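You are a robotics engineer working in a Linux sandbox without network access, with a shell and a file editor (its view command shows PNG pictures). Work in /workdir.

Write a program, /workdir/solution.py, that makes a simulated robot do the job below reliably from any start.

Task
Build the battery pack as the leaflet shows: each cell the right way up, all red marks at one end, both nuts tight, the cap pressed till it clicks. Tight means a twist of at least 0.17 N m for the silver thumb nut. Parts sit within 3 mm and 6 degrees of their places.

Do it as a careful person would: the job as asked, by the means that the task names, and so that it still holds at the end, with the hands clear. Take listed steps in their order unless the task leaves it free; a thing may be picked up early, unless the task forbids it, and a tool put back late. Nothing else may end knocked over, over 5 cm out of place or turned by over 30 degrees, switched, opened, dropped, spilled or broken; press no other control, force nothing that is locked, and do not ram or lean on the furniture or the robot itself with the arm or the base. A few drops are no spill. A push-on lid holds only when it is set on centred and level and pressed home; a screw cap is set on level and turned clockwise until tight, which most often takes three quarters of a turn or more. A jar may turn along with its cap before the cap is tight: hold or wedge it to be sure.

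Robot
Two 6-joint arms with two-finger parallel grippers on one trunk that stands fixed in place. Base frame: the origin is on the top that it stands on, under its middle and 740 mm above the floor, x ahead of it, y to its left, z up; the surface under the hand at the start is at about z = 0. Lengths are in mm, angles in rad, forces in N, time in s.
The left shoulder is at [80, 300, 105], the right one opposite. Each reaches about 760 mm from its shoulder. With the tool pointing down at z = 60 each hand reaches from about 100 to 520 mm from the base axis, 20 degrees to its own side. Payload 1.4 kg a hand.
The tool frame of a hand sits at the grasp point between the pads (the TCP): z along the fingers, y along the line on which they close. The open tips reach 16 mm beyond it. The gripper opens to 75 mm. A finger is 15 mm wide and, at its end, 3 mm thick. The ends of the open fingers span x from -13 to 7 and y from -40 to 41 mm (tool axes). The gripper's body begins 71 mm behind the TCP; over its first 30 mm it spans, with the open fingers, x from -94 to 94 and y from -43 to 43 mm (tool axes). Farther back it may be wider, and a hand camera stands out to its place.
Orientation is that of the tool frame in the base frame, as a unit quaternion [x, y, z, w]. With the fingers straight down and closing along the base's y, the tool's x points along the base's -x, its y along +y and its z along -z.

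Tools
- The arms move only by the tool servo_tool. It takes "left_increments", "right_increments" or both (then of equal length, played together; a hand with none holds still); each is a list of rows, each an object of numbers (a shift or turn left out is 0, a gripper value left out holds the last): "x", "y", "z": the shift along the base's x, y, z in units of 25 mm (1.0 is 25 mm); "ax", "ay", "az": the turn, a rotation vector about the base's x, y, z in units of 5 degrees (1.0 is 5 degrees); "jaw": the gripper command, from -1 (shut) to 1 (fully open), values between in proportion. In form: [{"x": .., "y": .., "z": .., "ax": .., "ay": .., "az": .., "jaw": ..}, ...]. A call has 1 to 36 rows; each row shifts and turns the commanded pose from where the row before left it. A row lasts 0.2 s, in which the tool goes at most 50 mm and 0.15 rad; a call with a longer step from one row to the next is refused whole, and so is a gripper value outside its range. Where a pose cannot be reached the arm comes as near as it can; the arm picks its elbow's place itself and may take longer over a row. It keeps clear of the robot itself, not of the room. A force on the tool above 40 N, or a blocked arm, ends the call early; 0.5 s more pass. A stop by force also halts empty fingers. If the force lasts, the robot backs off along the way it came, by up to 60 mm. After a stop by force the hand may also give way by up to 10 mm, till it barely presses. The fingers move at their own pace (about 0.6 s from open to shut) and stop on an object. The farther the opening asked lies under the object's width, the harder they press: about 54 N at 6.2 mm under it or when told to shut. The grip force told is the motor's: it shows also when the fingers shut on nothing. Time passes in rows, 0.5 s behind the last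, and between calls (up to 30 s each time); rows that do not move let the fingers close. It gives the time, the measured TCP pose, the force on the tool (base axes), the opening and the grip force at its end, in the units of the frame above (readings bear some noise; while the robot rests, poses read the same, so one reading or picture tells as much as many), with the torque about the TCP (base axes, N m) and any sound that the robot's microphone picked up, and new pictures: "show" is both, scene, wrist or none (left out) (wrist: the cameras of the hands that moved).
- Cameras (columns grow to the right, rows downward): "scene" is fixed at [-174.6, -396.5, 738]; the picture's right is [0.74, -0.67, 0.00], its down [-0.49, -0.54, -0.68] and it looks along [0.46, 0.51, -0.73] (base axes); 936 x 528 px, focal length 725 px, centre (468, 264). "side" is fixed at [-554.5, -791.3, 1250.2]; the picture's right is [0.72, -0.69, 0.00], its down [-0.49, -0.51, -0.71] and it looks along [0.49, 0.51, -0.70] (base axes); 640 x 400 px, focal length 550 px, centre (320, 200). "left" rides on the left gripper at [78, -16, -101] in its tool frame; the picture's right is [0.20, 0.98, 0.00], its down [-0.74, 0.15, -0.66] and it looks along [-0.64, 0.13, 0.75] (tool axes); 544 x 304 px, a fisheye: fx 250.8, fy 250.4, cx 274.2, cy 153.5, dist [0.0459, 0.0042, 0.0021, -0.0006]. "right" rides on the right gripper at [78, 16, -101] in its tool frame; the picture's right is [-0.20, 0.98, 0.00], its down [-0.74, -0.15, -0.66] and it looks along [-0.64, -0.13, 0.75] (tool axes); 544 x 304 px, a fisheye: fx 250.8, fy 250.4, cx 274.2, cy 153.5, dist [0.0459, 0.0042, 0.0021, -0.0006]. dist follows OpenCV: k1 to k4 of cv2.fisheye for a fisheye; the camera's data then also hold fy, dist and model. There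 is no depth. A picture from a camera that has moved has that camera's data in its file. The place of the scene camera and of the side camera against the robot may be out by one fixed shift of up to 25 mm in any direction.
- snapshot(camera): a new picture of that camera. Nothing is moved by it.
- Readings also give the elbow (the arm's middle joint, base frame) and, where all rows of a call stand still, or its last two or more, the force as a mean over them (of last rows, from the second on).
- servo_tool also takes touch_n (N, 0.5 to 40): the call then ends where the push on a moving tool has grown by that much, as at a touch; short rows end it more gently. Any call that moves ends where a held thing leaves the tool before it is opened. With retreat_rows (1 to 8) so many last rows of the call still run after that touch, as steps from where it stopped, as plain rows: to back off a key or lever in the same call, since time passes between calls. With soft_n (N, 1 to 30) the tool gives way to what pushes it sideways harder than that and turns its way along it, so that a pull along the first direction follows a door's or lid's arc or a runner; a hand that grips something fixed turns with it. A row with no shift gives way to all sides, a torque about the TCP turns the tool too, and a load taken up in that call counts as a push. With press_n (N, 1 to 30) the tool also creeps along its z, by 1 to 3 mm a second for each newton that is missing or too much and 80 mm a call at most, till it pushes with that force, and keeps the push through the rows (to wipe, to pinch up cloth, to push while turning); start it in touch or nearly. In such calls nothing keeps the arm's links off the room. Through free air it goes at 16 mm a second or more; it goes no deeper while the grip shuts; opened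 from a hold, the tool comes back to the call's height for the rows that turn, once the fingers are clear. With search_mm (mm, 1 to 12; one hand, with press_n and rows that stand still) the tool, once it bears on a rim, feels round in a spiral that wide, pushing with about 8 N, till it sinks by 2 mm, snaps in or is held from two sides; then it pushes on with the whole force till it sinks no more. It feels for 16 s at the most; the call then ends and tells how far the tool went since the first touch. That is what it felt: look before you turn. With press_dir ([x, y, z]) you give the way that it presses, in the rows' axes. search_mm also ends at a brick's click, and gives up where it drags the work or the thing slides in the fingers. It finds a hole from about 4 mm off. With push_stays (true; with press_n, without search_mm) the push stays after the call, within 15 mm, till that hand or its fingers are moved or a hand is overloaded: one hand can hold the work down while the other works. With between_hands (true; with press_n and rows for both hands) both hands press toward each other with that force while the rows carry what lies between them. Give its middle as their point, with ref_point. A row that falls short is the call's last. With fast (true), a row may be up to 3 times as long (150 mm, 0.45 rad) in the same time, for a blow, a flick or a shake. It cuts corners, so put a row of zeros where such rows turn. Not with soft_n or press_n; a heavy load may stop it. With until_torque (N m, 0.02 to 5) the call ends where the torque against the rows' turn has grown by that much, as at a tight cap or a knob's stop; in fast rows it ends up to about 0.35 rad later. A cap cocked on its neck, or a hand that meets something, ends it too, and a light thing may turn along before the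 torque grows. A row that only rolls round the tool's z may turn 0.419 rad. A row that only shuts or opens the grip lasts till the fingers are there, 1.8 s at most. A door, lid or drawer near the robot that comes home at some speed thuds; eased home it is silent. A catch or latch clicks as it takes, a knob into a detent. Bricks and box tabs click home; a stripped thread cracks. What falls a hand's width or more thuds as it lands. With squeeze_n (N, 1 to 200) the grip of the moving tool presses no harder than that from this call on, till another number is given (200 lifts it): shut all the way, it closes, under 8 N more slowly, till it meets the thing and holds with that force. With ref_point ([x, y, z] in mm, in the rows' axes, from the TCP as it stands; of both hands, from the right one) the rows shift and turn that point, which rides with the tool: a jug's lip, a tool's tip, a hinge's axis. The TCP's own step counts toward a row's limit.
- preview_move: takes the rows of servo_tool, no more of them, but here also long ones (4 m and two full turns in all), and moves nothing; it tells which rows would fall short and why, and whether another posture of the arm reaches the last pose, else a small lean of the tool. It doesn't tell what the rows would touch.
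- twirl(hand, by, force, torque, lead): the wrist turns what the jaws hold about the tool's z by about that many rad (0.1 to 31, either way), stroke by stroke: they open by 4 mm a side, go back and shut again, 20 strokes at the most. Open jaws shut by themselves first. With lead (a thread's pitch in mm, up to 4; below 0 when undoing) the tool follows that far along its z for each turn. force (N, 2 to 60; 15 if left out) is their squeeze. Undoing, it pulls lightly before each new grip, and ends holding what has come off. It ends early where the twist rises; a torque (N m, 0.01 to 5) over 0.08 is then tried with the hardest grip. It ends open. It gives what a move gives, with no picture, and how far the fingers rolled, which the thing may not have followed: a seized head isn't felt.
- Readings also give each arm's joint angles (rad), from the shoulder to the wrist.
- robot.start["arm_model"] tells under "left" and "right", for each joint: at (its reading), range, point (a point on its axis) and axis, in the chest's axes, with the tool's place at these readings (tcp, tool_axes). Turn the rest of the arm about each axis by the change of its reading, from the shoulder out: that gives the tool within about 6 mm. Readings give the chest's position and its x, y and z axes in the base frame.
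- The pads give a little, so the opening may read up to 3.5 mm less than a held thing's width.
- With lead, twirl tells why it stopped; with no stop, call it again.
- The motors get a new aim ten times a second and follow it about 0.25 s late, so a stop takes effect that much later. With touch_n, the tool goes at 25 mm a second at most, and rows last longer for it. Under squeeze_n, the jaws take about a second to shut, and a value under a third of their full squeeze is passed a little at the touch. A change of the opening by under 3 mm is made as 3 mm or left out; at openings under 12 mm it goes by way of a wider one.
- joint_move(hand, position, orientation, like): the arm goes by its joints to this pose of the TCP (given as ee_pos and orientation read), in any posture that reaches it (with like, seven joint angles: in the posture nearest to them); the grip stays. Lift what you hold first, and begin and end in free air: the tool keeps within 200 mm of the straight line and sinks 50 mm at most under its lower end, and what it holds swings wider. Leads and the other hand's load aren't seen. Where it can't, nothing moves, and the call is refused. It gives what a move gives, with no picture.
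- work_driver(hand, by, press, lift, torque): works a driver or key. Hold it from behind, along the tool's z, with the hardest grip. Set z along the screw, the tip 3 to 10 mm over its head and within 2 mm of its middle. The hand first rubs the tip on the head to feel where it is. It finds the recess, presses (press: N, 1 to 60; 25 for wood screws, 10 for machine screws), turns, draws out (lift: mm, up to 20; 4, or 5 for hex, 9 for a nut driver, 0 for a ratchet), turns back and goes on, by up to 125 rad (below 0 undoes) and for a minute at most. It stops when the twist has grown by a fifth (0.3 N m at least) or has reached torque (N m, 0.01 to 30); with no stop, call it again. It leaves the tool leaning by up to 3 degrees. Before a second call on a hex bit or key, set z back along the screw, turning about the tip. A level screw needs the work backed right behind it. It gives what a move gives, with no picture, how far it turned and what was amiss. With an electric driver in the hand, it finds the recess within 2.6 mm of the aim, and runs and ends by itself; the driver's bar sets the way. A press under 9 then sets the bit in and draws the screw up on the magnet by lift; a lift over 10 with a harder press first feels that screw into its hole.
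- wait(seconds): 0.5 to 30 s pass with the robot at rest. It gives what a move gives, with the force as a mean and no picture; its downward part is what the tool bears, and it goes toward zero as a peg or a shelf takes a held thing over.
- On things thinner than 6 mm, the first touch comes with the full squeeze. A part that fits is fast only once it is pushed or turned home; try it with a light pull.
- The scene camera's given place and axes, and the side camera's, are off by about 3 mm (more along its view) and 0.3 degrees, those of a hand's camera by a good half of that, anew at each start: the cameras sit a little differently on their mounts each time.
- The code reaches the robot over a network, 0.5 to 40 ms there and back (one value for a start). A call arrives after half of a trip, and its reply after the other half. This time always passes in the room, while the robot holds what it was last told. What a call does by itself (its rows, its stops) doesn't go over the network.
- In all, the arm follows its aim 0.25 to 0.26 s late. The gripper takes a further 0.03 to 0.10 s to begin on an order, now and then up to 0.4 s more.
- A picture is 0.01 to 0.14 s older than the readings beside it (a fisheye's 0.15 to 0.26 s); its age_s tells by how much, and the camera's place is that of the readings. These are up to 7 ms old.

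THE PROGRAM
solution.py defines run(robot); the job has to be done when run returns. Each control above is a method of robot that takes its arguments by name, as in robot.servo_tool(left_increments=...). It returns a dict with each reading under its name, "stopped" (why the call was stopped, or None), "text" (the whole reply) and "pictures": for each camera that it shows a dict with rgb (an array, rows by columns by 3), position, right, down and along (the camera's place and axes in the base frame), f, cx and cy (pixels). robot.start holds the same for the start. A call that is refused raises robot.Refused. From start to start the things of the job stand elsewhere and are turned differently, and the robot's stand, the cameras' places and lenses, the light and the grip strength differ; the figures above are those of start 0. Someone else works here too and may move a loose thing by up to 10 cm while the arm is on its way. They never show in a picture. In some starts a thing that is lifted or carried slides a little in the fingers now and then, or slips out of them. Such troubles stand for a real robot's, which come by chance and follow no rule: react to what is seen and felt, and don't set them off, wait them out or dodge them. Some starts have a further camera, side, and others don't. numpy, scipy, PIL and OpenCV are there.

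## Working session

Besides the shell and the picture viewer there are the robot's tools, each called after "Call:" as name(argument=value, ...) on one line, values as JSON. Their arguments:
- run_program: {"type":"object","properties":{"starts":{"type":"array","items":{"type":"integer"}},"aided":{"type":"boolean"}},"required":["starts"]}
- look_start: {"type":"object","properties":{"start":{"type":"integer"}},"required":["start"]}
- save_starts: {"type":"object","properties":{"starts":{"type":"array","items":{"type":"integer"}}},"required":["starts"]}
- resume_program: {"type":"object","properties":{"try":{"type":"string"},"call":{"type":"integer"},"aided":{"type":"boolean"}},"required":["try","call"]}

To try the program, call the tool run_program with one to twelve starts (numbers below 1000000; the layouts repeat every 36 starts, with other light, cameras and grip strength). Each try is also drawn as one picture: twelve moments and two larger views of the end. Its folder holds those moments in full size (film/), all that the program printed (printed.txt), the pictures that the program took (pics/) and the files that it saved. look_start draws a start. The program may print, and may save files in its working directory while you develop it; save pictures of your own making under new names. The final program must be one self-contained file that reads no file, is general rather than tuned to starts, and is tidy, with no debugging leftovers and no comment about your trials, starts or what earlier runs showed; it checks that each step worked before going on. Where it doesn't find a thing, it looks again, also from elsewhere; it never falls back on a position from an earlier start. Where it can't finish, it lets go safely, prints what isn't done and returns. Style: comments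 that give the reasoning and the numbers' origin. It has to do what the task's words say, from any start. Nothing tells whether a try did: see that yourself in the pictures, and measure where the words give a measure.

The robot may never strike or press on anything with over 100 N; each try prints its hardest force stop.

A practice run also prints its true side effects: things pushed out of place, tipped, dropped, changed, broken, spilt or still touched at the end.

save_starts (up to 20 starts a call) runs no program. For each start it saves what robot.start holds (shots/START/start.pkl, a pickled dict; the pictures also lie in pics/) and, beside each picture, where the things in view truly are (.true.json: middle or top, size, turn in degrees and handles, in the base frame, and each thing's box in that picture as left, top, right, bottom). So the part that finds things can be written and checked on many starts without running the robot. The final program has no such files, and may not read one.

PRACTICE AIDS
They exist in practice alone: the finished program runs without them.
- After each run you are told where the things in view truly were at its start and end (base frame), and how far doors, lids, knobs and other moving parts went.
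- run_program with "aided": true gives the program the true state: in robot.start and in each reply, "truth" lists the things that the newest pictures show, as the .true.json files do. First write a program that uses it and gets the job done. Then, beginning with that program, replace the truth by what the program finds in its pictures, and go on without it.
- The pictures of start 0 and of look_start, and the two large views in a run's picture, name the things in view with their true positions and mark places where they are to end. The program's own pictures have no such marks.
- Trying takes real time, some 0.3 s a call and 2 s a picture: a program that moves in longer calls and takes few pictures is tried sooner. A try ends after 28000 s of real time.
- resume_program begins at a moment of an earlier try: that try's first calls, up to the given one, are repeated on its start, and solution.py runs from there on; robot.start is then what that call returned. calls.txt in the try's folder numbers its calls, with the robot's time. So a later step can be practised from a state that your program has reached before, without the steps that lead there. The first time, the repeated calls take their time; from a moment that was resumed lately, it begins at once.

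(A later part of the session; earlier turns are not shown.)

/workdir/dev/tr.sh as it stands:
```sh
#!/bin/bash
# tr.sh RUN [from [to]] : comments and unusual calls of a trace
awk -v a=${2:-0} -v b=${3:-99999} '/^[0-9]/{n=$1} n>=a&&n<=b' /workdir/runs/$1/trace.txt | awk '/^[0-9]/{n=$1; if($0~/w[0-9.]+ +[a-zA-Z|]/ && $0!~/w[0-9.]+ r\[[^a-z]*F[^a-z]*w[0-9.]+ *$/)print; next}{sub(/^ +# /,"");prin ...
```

```bash
cd /workdir && W=190 dev/tr.sh 040_start4 | head -300
```

```text
 STEP 20 put in the nut at x 60,y 0 of the case
584 pack 0.76 [-0.48 -0.94 -3.15 -0.01  0.    0.  ]
584 found nut [197. -57.  -2.] 0 1 0.88
584 found cap [182.   8.  -2.] 108 2 0.83
584 plan nut right 0.07 pitch 8 [ 3. -2. 20.]
587 fit0 r nut q0.92 n58 ok d[-1.7,2.1,-0.9] [0.6,0.8,0.1] sd[3.4,3.4,4.7]
589 fit1 r nut q0.86 n58 ok d[-0.4,0.9,-1.0] [-0.1,0.2,0.0] sd[1.4,1.4,2.1]
591 grip miss [ 0.4 -0.8 -0.2]
592 width 22.6 of 23.5
594 fit2 r nut q0.68 n35 ok d[-0.9,0.7,-0.9] [-0.1,0.0,-0.0] sd[1.4,1.1,1.9]
596 fit3 r cover q0.59 n109 ok d[2.5,0.4,0.5] [-0.0,0.1,-0.4] sd[1.2,1.2,1.1]
596 fit4 r case q0.58 n66 ok d[-0.6,0.2,-0.1] [-0.0,0.0,0.2] sd[0.7,0.5,0.8]
596 fit5 r nut q0.84 n35 ok d[-1.0,0.9,-1.3] [0.0,0.5,-0.0] sd[1.3,1.1,1.8]
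598 fit6 r cover q0.58 n108 ok d[0.0,0.1,0.2] [-0.0,-0.1,-0.1] sd[0.6,0.5,0.7]
598 fit7 r case q0.60 n66 ok d[-0.1,0.2,-0.0] [-0.0,-0.0,0.1] sd[0.6,0.4,0.8]
598 fit8 r nut q0.88 n35 ok d[-1.1,0.9,-1.6] [-0.1,0.3,-0.0] sd[1.3,1.1,1.8]
599 lower 99 [-0.2  5.5  2.6]
599 touch [ 0.3  5.2 -0.5]
604 fit9 r cover q0.61 n102 ok d[0.1,-1.3,0.4] [-0.0,0.1,0.0] sd[0.8,0.7,0.8]
604 fit10 r case q0.56 n64 ok d[-0.6,0.1,-0.1] [-0.0,-0.0,0.1] sd[0.6,0.4,0.8]
604 fit11 r nut q0.91 n35 ok d[-1.7,1.4,-2.4] [0.1,0.3,-0.0] sd[1.2,1.0,1.7]
605 hover [ 0.3  0.6 -0.5]
606 lower 99 [0.2 0.7 3.6]
613 hover [-0.1 -0.5 -0. ]
614 lower 99 [-0.6 -0.5  0. ]
617 fit12 r cover q0.62 n113 ok d[1.5,-0.6,-0.0] [-0.2,-0.1,-0.2] sd[1.0,1.0,1.0]
617 fit13 r case q0.58 n62 ok d[-0.3,-0.0,-0.1] [-0.0,-0.0,-0.0] sd[0.6,0.4,0.8]
617 fit14 r nut q0.90 n58 ok d[-1.6,1.4,-2.1] [-0.2,-0.2,0.0] sd[1.5,1.4,2.9]
617 seated True [-0.5  0.4 -0. ] [-0.2 -0.2 -0. ]
617 STEP 21 tighten the second nut
620 fit15 l cover q0.63 n22 ok d[-33.6,0.3,-1.1] [-0.5,-0.7,1.7] sd[1.0,1.2,1.3]
620 fit16 l case q0.08 n71 BAD d[1.6,-2.6,0.0] [0.2,-0.1,-7.4] sd[3.0,13.1,1.1]
622 fit17 l cover q0.65 n69 ok d[-2.6,3.7,-3.1] [-0.5,-2.6,-2.6] sd[2.8,13.0,1.0]
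622 fit18 l case q0.16 n108 BAD d[-1.2,0.0,0.1] [0.0,-0.1,-0.0] sd[3.5,1.1,0.6]
624 grip miss [-1.2 -0.7 -0.3]
625 hold 0.0
625 span 296 528
627 fit19 r cover q0.35 n121 BAD d[3.7,-4.2,0.5] [1.2,0.9,0.6] sd[4.5,2.6,1.5]
627 fit20 r case q0.28 n64 BAD d[3.7,1.1,-0.0] [-0.1,0.3,0.2] sd[4.0,2.6,1.6]
627 fit21 r nut q0.17 n50 BAD d[3.9,-5.5,1.3] [0.8,0.0,-1.5] sd[4.7,3.4,2.9]
631 FAILED the nut is not on its stud
661 pack 0.7 [32.18 -1.74 -0.58  0.    0.03 -0.  ]
661 found cap [182.   8.  -1.] 108 2 0.79
663 fit22 l cover q0.68 n23 ok d[-31.6,0.1,-0.8] [-0.3,-0.6,-1.3] sd[1.1,1.2,1.2]
663 fit23 l case q0.12 n88 BAD d[1.3,-2.2,-0.1] [0.2,0.1,-3.4] sd[3.1,13.1,1.1]
665 fit24 l cover q0.55 n68 ok d[2.5,3.0,-2.9] [-0.3,0.0,1.1] sd[2.9,13.0,0.9]
665 fit25 l case q0.11 n92 BAD d[0.5,-1.1,0.0] [-0.2,-0.0,0.5] sd[2.3,0.8,0.5]
668 grip miss [ 0.2 -0.1  0.4]
669 hold 0.0
669 span 292 528
671 fit26 r cover q0.44 n121 BAD d[4.5,-4.5,0.6] [1.2,0.7,0.3] sd[3.3,2.6,1.3]
671 fit27 r case q0.28 n65 BAD d[3.2,0.3,-0.3] [-0.1,0.1,-0.4] sd[3.1,2.3,1.4]
671 fit28 r nut q0.20 n54 BAD d[4.5,-0.0,-0.1] [-0.1,0.8,-0.1] sd[3.5,3.4,2.7]
677 FAILED the nut is not on its stud
707 pack 0.7 [27.21 -3.68 -1.17 -0.01  0.    0.  ]
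707 found cap [182.   9.  -1.] 107 1 0.65
709 fit29 l cover q0.55 n25 BAD d[-31.2,0.1,-0.4] [-0.2,-0.4,-2.3] sd[1.1,1.2,1.2]
709 fit30 l case q0.73 n92 ok d[0.5,0.4,0.2] [-0.2,-0.1,0.0] sd[1.2,1.5,1.2]
711 fit31 l cover q0.63 n60 ok d[-29.5,1.5,-3.5] [-0.6,-2.5,-1.8] sd[0.9,0.8,0.9]
711 fit32 l case q0.07 n104 BAD d[0.6,-1.1,0.2] [-0.5,-0.1,-0.1] sd[2.9,1.1,0.5]
717 grip miss [-0.1 -0.5  0.3]
718 hold 0.0
718 span 292 528
720 fit33 r cover q0.36 n128 BAD d[5.7,-4.1,0.6] [0.9,1.5,2.4] sd[3.9,2.5,1.5]
720 fit34 r case q0.53 n22 BAD d[-5.4,-24.8,0.4] [0.5,-0.7,0.4] sd[3.5,2.4,1.6]
720 fit35 r nut q0.17 n50 BAD d[3.9,-3.9,1.1] [0.5,0.3,-1.2] sd[4.1,3.4,2.9]
726 FAILED the nut is not on its stud
756 pack 0.69 [25.35 -0.59  0.16  0.01  0.04  0.03]
756 found cap [182.   8.  -2.] 107 1 0.67
758 fit36 l cover q0.70 n22 ok d[-32.2,0.0,-0.7] [-0.3,-0.6,-1.8] sd[1.1,1.2,1.2]
758 fit37 l case q0.12 n89 BAD d[0.9,-0.4,0.0] [0.2,-0.0,-1.4] sd[3.2,13.1,1.1]
760 fit38 l cover q0.32 n48 BAD d[-1.1,1.4,-2.6] [-0.5,-1.6,3.8] sd[3.0,13.0,0.9]
760 fit39 l case q0.83 n22 ok d[32.6,3.0,0.1] [-0.2,0.1,1.3] sd[3.0,13.0,0.9]
763 grip miss [-0.6 -0.1 -0.5]
764 hold 57.4
764 span 292 524
766 fit40 r cover q0.69 n135 ok d[-0.2,-1.7,0.1] [1.1,0.1,0.2] sd[3.1,2.7,1.5]
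766 fit41 r case q0.31 n59 BAD d[-0.1,-0.8,-0.2] [-0.3,0.0,-0.1] sd[1.1,1.2,1.0]
766 fit42 r nut q0.92 n58 ok d[-0.5,-0.4,-1.6] [-0.7,0.0,0.0] sd[0.8,1.4,2.5]
773 stroke 232 None [-0.25,0.15,0.08] 98.8
779 stroke 232 None [-0.05,0.01,0.07] 98.2
787 stroke 232 None [-0.1,-0.07,0.08] 97.5
793 stroke 232 None [-0.28,0.15,0.07] 96.9
799 stroke 231 None [0.02,-0.2,0.05] 96.3
805 stroke 232 None [0.2,-0.07,0.03] 95.6
812 stroke 232 None [0.07,0.0,0.09] 95.0
820 stroke 231 None [0.03,-0.25,0.07] 94.3
828 stroke 231 None [0.07,-0.18,0.04] 93.7
835 t1607.9 attempt>run_down>screw>sweep n36 {'until_torque': 0.3} r[280.9,-46.5,111.0] F[0,0,0] w22.4 stopped in row 25 (right hand): the torque grew by the amount asked; the commanded pose
835 stroke 132 stopped in row 25 (right hand): the torque grew by the amount asked; the commanded pose is now the measured one [-0.07,0.06,0.03] 93.0
836 t1608.9 attempt>run_down>screw>sweep n36 {'until_torque': 0.3} r[280.8,-46.6,111.1] F[-1,-2,0] w22.4 stopped in row 3 (right hand): the torque grew by the amount asked; the commanded pos
836 stroke 1 stopped in row 3 (right hand): the torque grew by the amount asked; the commanded pose is now the measured one [-0.01,0.03,0.01] 93.0
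839 fit43 r cover q0.77 n139 ok d[2.0,-0.0,0.7] [-0.2,0.2,-0.4] sd[1.4,1.5,1.3]
839 fit44 r case q0.46 n56 ok d[0.0,-0.8,0.1] [-0.4,0.0,-0.1] sd[0.7,0.8,0.9]
839 fit45 r nut q0.79 n54 ok d[-0.5,0.8,-2.0] [0.1,-0.3,-0.0] sd[0.5,1.2,2.6]
839 nut [59.8  0.  92.9] True
843 STEP 22 tighten the first nut
845 fit46 r cover q0.40 n28 BAD d[-0.1,0.1,0.2] [0.0,0.0,0.0] sd[2.0,2.0,1.2]
845 fit47 r case q0.58 n67 ok d[-1.0,-0.5,0.9] [-0.1,0.0,0.1] sd[2.1,2.2,1.3]
847 fit48 r cover q0.36 n28 BAD d[-0.1,-0.1,-0.4] [-0.1,0.0,0.0] sd[1.1,0.9,0.9]
847 fit49 r case q0.64 n64 ok d[0.1,0.0,0.3] [-0.1,0.0,0.1] sd[1.1,1.0,0.9]
849 grip miss [-0.7 -0.5 -0.6]
850 hold 57.4
850 span 196 432
852 fit50 l cover q0.80 n85 ok d[0.3,-0.1,0.3] [0.1,0.4,-0.2] sd[2.5,2.6,1.3]
852 fit51 l case q0.00 n0 BAD d[0.0,0.0,0.0] [0.0,0.0,0.0] sd[1.0,1.0,1.0]
852 fit52 l nut q0.72 n58 ok d[-0.7,-0.4,-0.9] [-0.1,-0.9,-0.1] sd[0.8,1.0,2.4]
860 stroke 236 None [0.08,0.12,0.15] 93.9
868 t1708.1 attempt>run_down>screw>sweep n31 {'until_torque': 0.3} l[289.9,71.7,113.7] F[0,0,0] w22.4 stopped in row 17 (left hand): the torque grew by the amount asked; the commanded pose i
868 stroke 196 stopped in row 17 (left hand): the torque grew by the amount asked; the commanded pose is now the measured one [0.11,0.06,0.09] 93.2
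869 t1709.1 attempt>run_down>screw>sweep n18 {'until_torque': 0.3} l[289.9,71.8,113.8] F[0,-1,0] w22.4 stopped in row 3 (left hand): the torque grew by the amount asked; the commanded pose i
869 stroke 0 stopped in row 3 (left hand): the torque grew by the amount asked; the commanded pose is now the measured one [0.17,0.05,0.12] 93.2
872 fit53 l cover q0.75 n98 ok d[-1.6,2.0,-0.4] [0.1,-0.1,-0.2] sd[1.4,1.4,1.2]
872 fit54 l case q0.79 n40 ok d[0.1,-0.5,-0.1] [-0.3,0.0,0.0] sd[1.1,0.9,1.0]
872 fit55 l nut q0.90 n41 ok d[0.6,0.4,-1.6] [0.2,0.1,0.0] sd[1.1,0.9,2.6]
872 nut [-60.    0.1  93. ] True
876 STEP 23 put in the cap at x -12,y 0 of the case
876 plan cap left 0.93 pitch 16 [ 6. -0. 21.]
878 fit56 l cap q0.81 n32 ok d[-2.1,-2.2,1.2] [-0.3,-1.3,-0.0] sd[3.6,3.2,4.6]
880 fit57 l cap q0.75 n41 ok d[-0.4,-0.8,-0.5] [0.2,0.1,0.7] sd[1.9,0.6,1.9]
882 grip miss [ 0.2  0.3 -1.3]
883 width 12.2 of 13
885 fit58 l cap q0.92 n13 BAD d[-0.8,0.0,0.5] [0.0,-0.6,0.0] sd[2.0,0.4,1.7]
887 fit59 l cover q0.83 n103 ok d[-0.8,2.3,-0.2] [-0.1,0.0,0.0] sd[2.0,2.0,1.1]
887 fit60 l case q0.00 n0 BAD d[0.0,0.0,0.0] [0.0,0.0,0.0] sd[0.6,0.4,0.8]
887 fit61 l cap q0.72 n13 BAD d[-0.8,0.0,0.5] [0.1,-0.9,0.1] sd[2.0,0.4,1.7]
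889 fit62 l cover q0.81 n104 ok d[0.1,0.1,-0.2] [-0.1,0.1,0.0] sd[0.6,0.4,0.7]
889 fit63 l case q0.00 n0 BAD d[0.0,0.0,0.0] [0.0,0.0,0.0] sd[0.6,0.4,0.7]
889 fit64 l cap q0.71 n12 BAD d[-0.9,-0.0,0.4] [-0.0,-0.9,-0.0] sd[2.1,0.4,1.7]
890 lower 98 [0.3 4.3 1.8]
890 touch [ 0.3  4.4 -0.5]
893 fit65 l cover q0.81 n91 ok d[0.8,-1.4,0.2] [-0.1,0.1,-0.1] sd[0.8,0.6,0.7]
893 fit66 l case q0.00 n0 BAD d[0.0,0.0,0.0] [0.0,0.0,0.0] sd[0.6,0.4,0.7]
893 fit67 l cap q0.67 n13 BAD d[-0.4,0.1,-0.2] [0.1,-0.8,0.1] sd[2.1,0.4,1.5]
894 hover [-0.2 -0.2 -1.2]
895 lower 100 [ 1.1  0.1 -0.5]
896 press [ 0.84  0.46  4.05 -0.   -0.01  3.14] [1.3,0.1,0.8] False
897 press [ 0.67  0.75  1.15 -0.   -0.01  3.14] [2.0,-1.4,1.3] False
898 press [ 0.84  0.62  1.06 -0.01 -0.01  3.14] [1.8,-0.6,2.2] False
899 press [ 0.88  0.69  0.73 -0.01 -0.02  3.14] [1.0,-1.2,2.9] False
900 press [ 0.98  0.59  0.54 -0.02 -0.02  3.14] [-1.2,2.5,2.6] False
901 press [ 1.28  0.3   0.65 -0.02 -0.02  3.14] [2.2,-1.0,4.5] False
902 press [ 1.09  0.13  0.25 -0.03 -0.03  3.14] [1.0,0.0,5.3] False
903 press [ 1.32  0.12  0.16 -0.03 -0.03  3.14] [0.9,-1.1,8.1] False
904 press [ 1.51  0.33  0.02 -0.04 -0.03  3.14] [0.1,1.0,6.9] False
905 press [ 1.41  0.52 -0.2   0.04  0.04 -3.14] [-0.8,0.4,8.7] False
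906 t1760.7 attempt>fit>insert>enter>goes_in n2  l[288.9,26.4,114.2] F[0,0,9] w12.2  heard: snap
906 press [ 0.61  0.91 -1.07  0.04  0.04 -3.14] [-0.3,-0.1,9.0] True
910 fit68 l cover q0.90 n74 ok d[0.2,-0.4,-0.1] [-0.1,0.0,-0.0] sd[1.1,1.0,1.0]
910 fit69 l case q0.00 n0 BAD d[0.0,0.0,0.0] [0.0,0.0,0.0] sd[0.6,0.4,0.8]
910 fit70 l cap q0.79 n35 ok d[-1.0,-0.3,-1.2] [-1.1,-1.4,0.8] sd[1.9,1.1,2.7]
910 seated True [ 0.2  0.1 -0.4] [1.1 1.3 0.8]
910 times [94,552,103,39]
```

View /workdir/runs/040_start4/film.png

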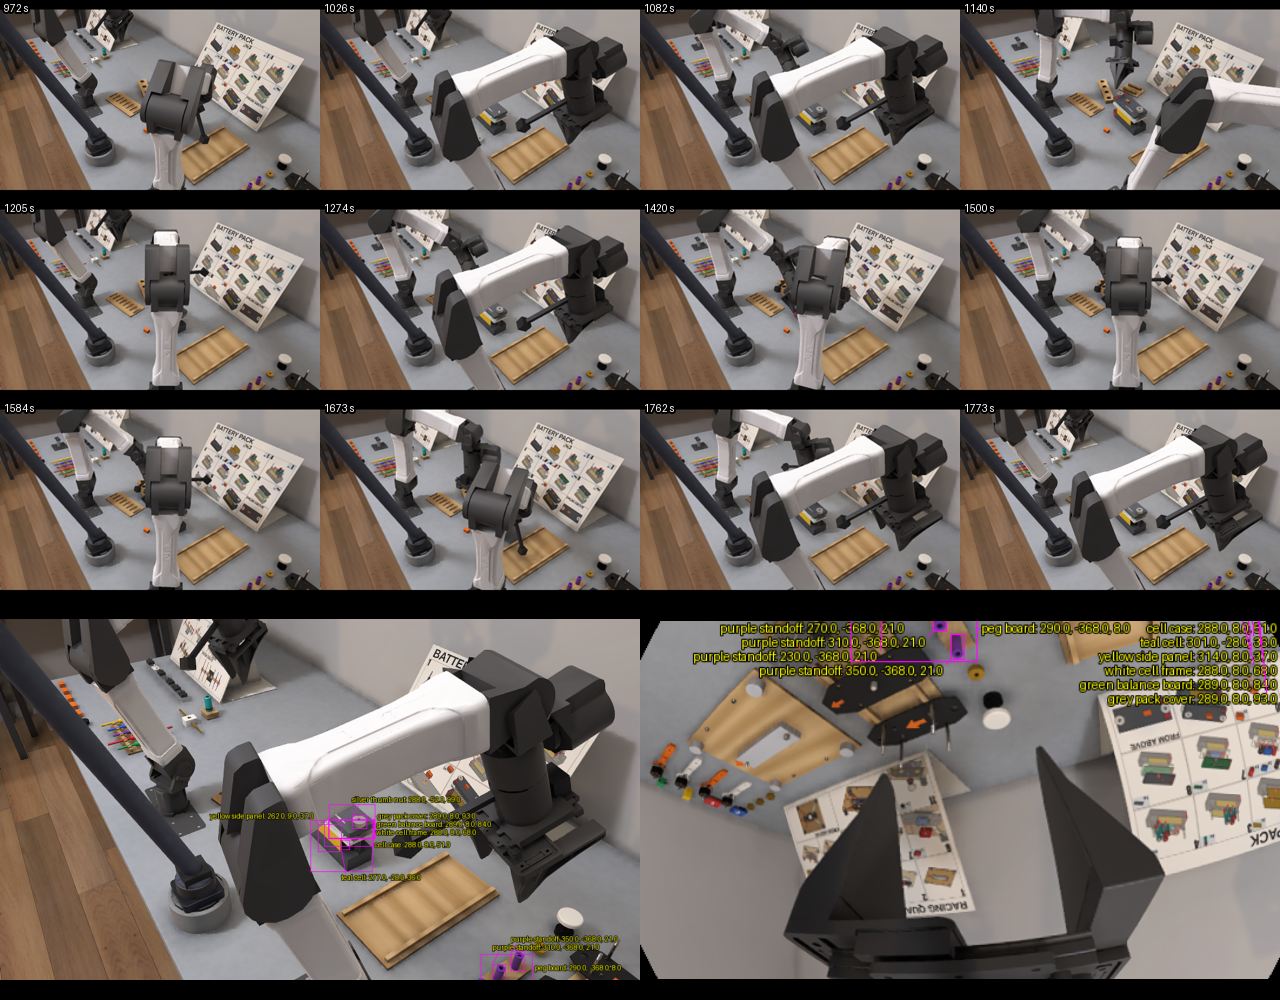

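```bash
cd /workdir && cat src/40_fit.py src/30_views.py && cat dev/sf.py && ./py dev/sf.py 040_start4 15 16 30 31 | tail -8
```

```text
# ------------------------------------------------------ fitting to pictures

STEP = 0.5          # px between the samples of a profile across an edge
RACK = cuboid((-50, 50), (-50, 50), (0, 18))        # hides the foot of a standing cell or panel
GREY_IDS = [COLOUR_NAMES.index(name) for name in ("any", "dark", "pale")]


class Trace:
    """A shape's visible edges in one view, each with the picture's edges that lie across it."""

    def __init__(self, view, shape, M, blockers):
        eye = view.camera[:3, 3]
        s = shape.facing(carry(inv(M), eye))
        self.view, self.possible = view, len(s)
        at = carry(M, s[:, :3])
        keep = view.inside(view.project(at)) & (carry(inv(view.camera), at)[:, 2] > 10)
        s, at = s[keep], at[keep]
        at = at + 2 * unit(eye - at)
        self.s = s[~hidden(eye, at, view.robot, 1.5) & ~hidden(eye, at, blockers, 0.3)]

    def lay(self, M):
        """Pixel, inward normal and the change across the edge for a twist of the part."""
        at, local = self.s[:, :3], inv(self.view.camera) @ M
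        self.uv = self.view.pixels(carry(local, at))
        moves = np.stack([self.view.pixels(carry(local, at + 0.01 * e)) - self.uv for e in np.eye(3)], -1) / 0.01
        self.tangent = unit(np.einsum("nij,nj->ni", moves, self.s[:, 3:6]))
        normal = self.tangent[:, ::-1] * (-1, 1)
        across = np.einsum("ni,nij->nj", normal, moves)
        sign = np.sign((across * self.s[:, 6:9]).sum(1))[:, None]
        self.normal, across = normal * sign, across * sign
        self.J = np.c_[across, np.cross(at, across)]

    def scan(self, reach):
        """Offsets across each edge, and there the merit and exact place of any edge in the picture."""
        offsets = np.arange(-reach - 2, reach + 2.01, STEP)
        uv = self.uv[:, None] + offsets[:, None] * self.normal[:, None]
        light = sum(sample(self.view.linear(), uv + t * self.tangent[:, None]) for t in (-1, 0, 1)) / 3

        def part(a, k):
            return a[:, 4 + k:a.shape[1] - 4 + k]

        slope = np.linalg.norm(part(light, 2) + part(light, 1) - part(light, -1) - part(light, -2), axis=2)
        contrast = part(light, 3) ** 0.4545 - part(light, -3) ** 0.4545
        merit = ramp(np.linalg.norm(contrast, axis=2), 0.06, 0.22)
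        lighter = self.s[:, 17:18]
        merit *= (lighter == 0) | (lighter * contrast[..., 2] > 0)
        inner, outer = self.s[:, 15].astype(int), self.s[:, 16].astype(int)
        for k in set(inner) | set(outer):
            rows = (inner == k) | (outer == k)
            grade = sample(self.view.colour(COLOUR_NAMES[k]), uv[rows])
            within, without = part(grade, 4), part(grade, -4)
            own, beyond = (inner[rows] == k)[:, None], (outer[rows] == k)[:, None]
            # A coloured face must end at its outline; of a grey one that cannot be told.
            ends = own & (outer[rows] == 0)[:, None] & (k not in GREY_IDS)
            merit[rows] *= (np.where(own, np.minimum(1, 1.5 * within), 1)
                            * np.where(beyond, np.minimum(1, 0.2 + 1.5 * without), 1)
                            * np.where(ends, 1 - 0.8 * without, 1))
        before, after = np.roll(slope, 1, 1), np.roll(slope, -1, 1)
        peak = (slope >= before) & (slope > after)
        peak[:, [0, -1]] = False
        exact = offsets[4:-4] + STEP * np.clip(0.5 * (before - after) / (before - 2 * slope + after - 1e-9), -1, 1)
        return merit * peak, exact


class Fit:
    """A part's pose as pictures show it, near a guess whose twist has the covariance `prior`."""

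    def __init__(self, views, shape, guess, prior, blockers=(), blur=1.0):
        self.pose, self.information = guess, np.zeros((6, 6))
        self.quality = self.count = self.shown = 0
        if shape in (SHAPES["cell"], SHAPES["panel"]) and tilt(guess) < 0.5:
            blockers = list(blockers) + [(shift(*guess[:2, 3]), RACK)]
        self.traces = [t for t in (Trace(v, shape, guess, blockers) for v in views) if len(t.s) >= 6]
        if not self.traces:
            return
        spread = prior
        for _ in range(2):
            spread = self.search(spread, guess, prior)
        self.traces = [t for t in (Trace(v, shape, self.pose, blockers) for v in views) if len(t.s) >= 6]
        for width in (1.5, 0.9) if self.traces else ():
            self.polish(guess, prior, width * blur)

    def lay(self):
        for trace in self.traces:
            trace.lay(self.pose)
        return np.concatenate([trace.J for trace in self.traces])

    def search(self, spread, guess, prior):
        """Draws twists at random, keeps those that put the most edges on edges, and narrows in."""
        J = self.lay()
        reach = int(np.clip(3 * np.sqrt(np.mean((J @ spread * J).sum(1))), 4, 26))
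        peaks = np.concatenate([t.scan(reach)[0] for t in self.traces]).astype(np.float32)
        rows = RNG.permutation(len(J))[:260]
        J, peaks, start = J[rows], peaks[rows], log(inv(guess) @ self.pose)
        mean, cov, penalty = np.zeros(6), spread, np.linalg.inv(prior)
        for _ in range(5):
            width = max(0.8, 0.3 * np.sqrt(np.mean((J @ cov * J).sum(1))))
            soft = cv2.GaussianBlur(peaks, (0, 0), width / STEP, sigmaY=0.01) * (width / STEP * 2.5)
            soft = np.pad(np.minimum(soft, 1), ((0, 0), (1, 1)))
            twists = mean + RNG.standard_normal((500, 6)) @ np.linalg.cholesky(cov + 1e-12 * np.eye(6)).T
            twists[0] = mean
            index = np.clip(np.rint((twists @ J.T + reach) / STEP).astype(int) + 1, 0, soft.shape[1] - 1)
            total = twists + start
            score = soft[np.arange(len(J)), index].mean(1) - 0.004 * (total @ penalty * total).sum(1)
            best = twists[np.argsort(-score)[:25]]
            mean, cov = best[:12].mean(0), 0.8 * np.cov(best.T) + 0.2 * cov
        self.pose = self.pose @ exp(mean)
        return 0.85 * cov + 0.15 * spread

    def polish(self, guess, prior, width):
        J = self.lay()
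        merit, exact = (np.concatenate(a) for a in zip(*(t.scan(4) for t in self.traces)))
        pick = np.arange(len(J)), (merit * np.exp(-0.5 * (exact / (1.5 * width)) ** 2)).argmax(1)
        merit, offset = merit[pick], exact[pick]
        start, twist, penalty = log(inv(guess) @ self.pose), np.zeros(6), np.linalg.inv(prior)
        for _ in range(5):
            miss = offset - J @ twist
            weight = merit / (1 + (2 * miss / width) ** 2)
            # Neighbouring samples err alike, so each counts as if it were good to a pixel only.
            self.information = (J.T * weight) @ J
            twist = np.linalg.solve(self.information + penalty, (J.T * weight) @ offset - penalty @ start)
        self.pose = self.pose @ exp(twist)
        self.offset, self.weight = offset - J @ twist, weight
        self.count, self.shown = len(J), len(J) / sum(t.possible for t in self.traces)
        self.quality = float(np.mean(merit * (np.abs(self.offset) < 1.2 * width)))
# ---------------------------------------------------------------- pictures

def ramp(x, zero, one):
    return np.clip((x - zero) / (one - zero), 0, 1)


def hues(low, high, saturation):
    """How far a colour lies in a band of hues (degrees) and is strong enough."""
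    def grade(h, s, v):
        off = np.abs((h - (low + high) / 2 + 180) % 360 - 180) - (high - low) / 2
        return ramp(off, 6, 0) * ramp(s, saturation - 0.2, saturation) * ramp(s * v, 0.06, 0.14)
    return grade


def greys(low, high):
    def grade(h, s, v):
        return ramp(s * v, 0.22 + 0.1 * v, 0.1 + 0.1 * v) * ramp(v, low - 0.2, low) * ramp(v, high + 0.2, high)
    return grade


# Graded 0 to 1 from hue, saturation and value, with the bare table at value 1. The bands are wide,
# as the cameras differ and a bright one washes the colours out.
COLOURS = {
    "any": lambda h, s, v: np.ones_like(v),
    "red": hues(-18, 7, 0.45), "orange": hues(12, 34, 0.62), "copper": hues(10, 28, 0.55), "brass": hues(25, 60, 0.55),
    "yellow": hues(43, 62, 0.72), "green": hues(115, 155, 0.35), "teal": hues(165, 195, 0.42),
    "blue": hues(208, 238, 0.42), "wood": hues(26, 46, 0.32),
    "black": greys(0, 0.5), "dark": greys(0, 0.9), "pale": greys(0.55, 9), "white": greys(1.2, 9),
    "table": lambda h, s, v: ramp(s, 0.2, 0.12) * ramp(v, 0.62, 0.72) * ramp(v, 1.35, 1.25),
    "light": lambda h, s, v: v * (1 - s), "bright": lambda h, s, v: v,
}
COLOUR_NAMES = list(COLOURS)


def sample(image, uv, method=cv2.INTER_LINEAR):
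    flat = np.nan_to_num(uv).astype(np.float32).reshape(-1, 2)
    count = len(flat)
    flat = np.pad(flat, ((0, -count % 1024), (0, 0))).reshape(-1, 1024, 2)
    out = cv2.remap(image, flat, None, method, borderMode=cv2.BORDER_REPLICATE)
    return out.reshape((-1,) + image.shape[2:])[:count].reshape(uv.shape[:-1] + image.shape[2:])


def read_joints(reply, hand):
    """The joint readings are rounded and the pose is noisy; together they are better than either."""
    raw, side = reply[hand + "_joint angles"], SIDE[hand]
    q = np.array([-side * raw[0], raw[1], raw[3] - np.pi / 2, raw[4], side * (raw[5] - np.pi / 2), -side * raw[6]])
    J = joint_twists(q, hand)[:3]
    miss = carry(inv(fk(q, hand)), reply[hand + "_ee_pos"])
    return q + J.T @ np.linalg.solve(J @ J.T + np.eye(3) * (0.25 / (0.04 * DEG)) ** 2, miss)


def camera_mount(reply, hand):
    picture = reply["pictures"][hand]
    u, _, vt = np.linalg.svd(np.array([picture[k] for k in ("right", "down", "along")]).T)
    return inv(read_pose(reply, hand)) @ pose(u @ vt, picture["position"])


class View:
    """A picture of a hand's fisheye camera, with the readings that go with it."""

    def __init__(self, reply, hand):
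        picture = reply["pictures"][hand]
        self.hand, self.rgb = hand, np.ascontiguousarray(picture["rgb"])
        self.focal = np.array([picture["f"], picture["fy"]])
        self.centre = np.array([picture["cx"], picture["cy"]])
        self.dist = np.asarray(picture["dist"])
        self.size = np.array(self.rgb.shape[1::-1])
        self.joints = {h: read_joints(reply, h) for h in HANDS}
        self.widths = {h: reply[h + "_gripper_width"] for h in HANDS}
        self.camera = self.robot = self.white = None
        self.maps = {}

    def radius(self, angle):
        a, k = angle * angle, self.dist
        return angle * (1 + a * (k[0] + a * (k[1] + a * (k[2] + a * k[3]))))

    def pixels(self, local):
        r = np.hypot(local[..., 0], local[..., 1]) + 1e-9
        return self.centre + self.focal * local[..., :2] * (self.radius(np.arctan2(r, local[..., 2])) / r)[..., None]

    def project(self, points):
        return self.pixels(carry(inv(self.camera), points))

    def rays(self, uv):
        """Unit sight lines in the camera's axes."""
        xy = (uv - self.centre) / self.focal
        r = np.linalg.norm(xy, axis=-1) + 1e-9
        table = np.linspace(0, 1.5, 300)
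        angle = np.interp(r, self.radius(table), table)
        return np.concatenate([xy * (np.sin(angle) / r)[..., None], np.cos(angle)[..., None]], -1)

    def ground(self, uv, z=0.0):
        """Where sight lines meet a level plane; far off for those that do not."""
        rays, eye = self.rays(uv) @ self.camera[:3, :3].T, self.camera[:3, 3]
        return eye + rays * ((eye[2] - z) / np.maximum(-rays[..., 2:], 0.02))

    def inside(self, uv, border=3):
        """The lens leaves the picture's corners black, beyond 66 degrees."""
        return (((uv > border) & (uv < self.size - 1 - border)).all(-1)
                & (np.linalg.norm((uv - self.centre) / self.focal, axis=-1) < 1.15))

    def cached(self, key, make):
        if key not in self.maps:
            self.maps[key] = make()
        return self.maps[key]

    def free(self):
        """Per pixel, 1 where the robot does not stand in the picture."""
        def make():
            w, h = self.size // 4
            uv = grid(np.arange(h) * 4 + 1.5, np.arange(w) * 4 + 1.5)[:, ::-1]
            far = carry(self.camera, 900 * self.rays(uv))
            clear = self.inside(uv, 0) & ~hidden(self.camera[:3, 3], far, self.robot, 2.5)
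            return cv2.resize(clear.reshape(h, w).astype(np.float32), tuple(self.size))
        return self.cached("free", make)

    def dazzled(self):
        """Whether the camera is so bright that the table and white things look alike."""
        return self.white.max() > 215

    def balanced(self):
        """Colours scaled so that the bare table reads 1, 1, 1."""
        return self.cached("balanced", lambda: self.rgb.astype(np.float32) / self.white.astype(np.float32))

    def linear(self):
        """Blur mixes light, so edges lie in their true places once the gamma of 2.2 is undone."""
        return self.cached("linear", lambda: self.balanced() ** 2.2)

    def hsv(self):
        return self.cached("hsv", lambda: cv2.split(
            cv2.cvtColor(cv2.GaussianBlur(self.balanced(), (0, 0), 0.6), cv2.COLOR_RGB2HSV)))

    def colour(self, name):
        return self.cached(name, lambda: COLOURS[name](*self.hsv()).astype(np.float32))


def table_colour(views):
    """The commonest greyish colour on the table in front of the robot."""
    found = []
    for view in views:
        points = np.c_[grid(np.arange(100, 460, 8), np.arange(-450, 600, 8)), np.zeros(45 * 132)]
        uv = view.project(points)
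        found.append(sample(view.rgb, uv[view.inside(uv) & (sample(view.free(), uv) > 0.99)]))
    found = np.concatenate(found).astype(float)
    found = found[(found.min(1) > 0.72 * found.max(1)) & (found.min(1) > 45)]
    level = np.median(found.mean(1))
    return np.median(found[np.abs(found.mean(1) / level - 1) < 0.15], axis=0)
"""python3 dev/sf.py RUN[,RUN] [k=3 w=110 h=90 c=6 kind=.. raw=1] idx.. : refit and draw"""
import sys;sys.path[:0]=['/workdir/dev','/workdir']
from draw import *;from mont import mont
def loadfit(f):
    d=pickle.load(open(f,'rb'));v=View.__new__(View);v.__dict__.update(d['v']);v.rgb=cv2.imdecode(v.rgb,1);v.maps={}
    v.robot=[b for h in HANDS for b in arm_solids(d['true'][h],h,v.widths[h],h!=v.hand)];d['view']=v;d['blockers']=[(M,s) for M,k in d['bl'] for s in SHAPES[k].solids];return d
def refit(d): return Fit([d['view']],SHAPES[d['kind']],d['guess'],d['prior'],d['blockers'])
if __name__=='__main__':
    o=dict(k=3,w=110,h=90,c=5,kind='',raw=0,n=40);idx=[]
    for a in sys.argv[2:]:
        if '=' in a: k,x=a.split('=');o[k]=x if k=='kind' else float(x)
        else: idx.append(int(a))
    ims=[]
    for run in sys.argv[1].split(','):
        for f in sorted(glob.glob(f'/workdir/runs/{run}/fits/*.pkl')):
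            i=int(f[-7:-4])
            if idx and i not in idx: continue
            if not any(k in pickle.load(open(f,'rb'))['kind'] for k in o['kind'].split(',')): continue
            d=loadfit(f);ft=refit(d)
            if not ft.traces: print(i,'no traces');continue
            ims.append(showfit(ft,k=o['k'],size=(o['w'],o['h']),label=f"{run.split('start')[1]}/{i} {d['kind']}",raw=o['raw']))
    mont(ims[:int(o['n'])],'/workdir/v/a.png',int(o['c']),1)
```

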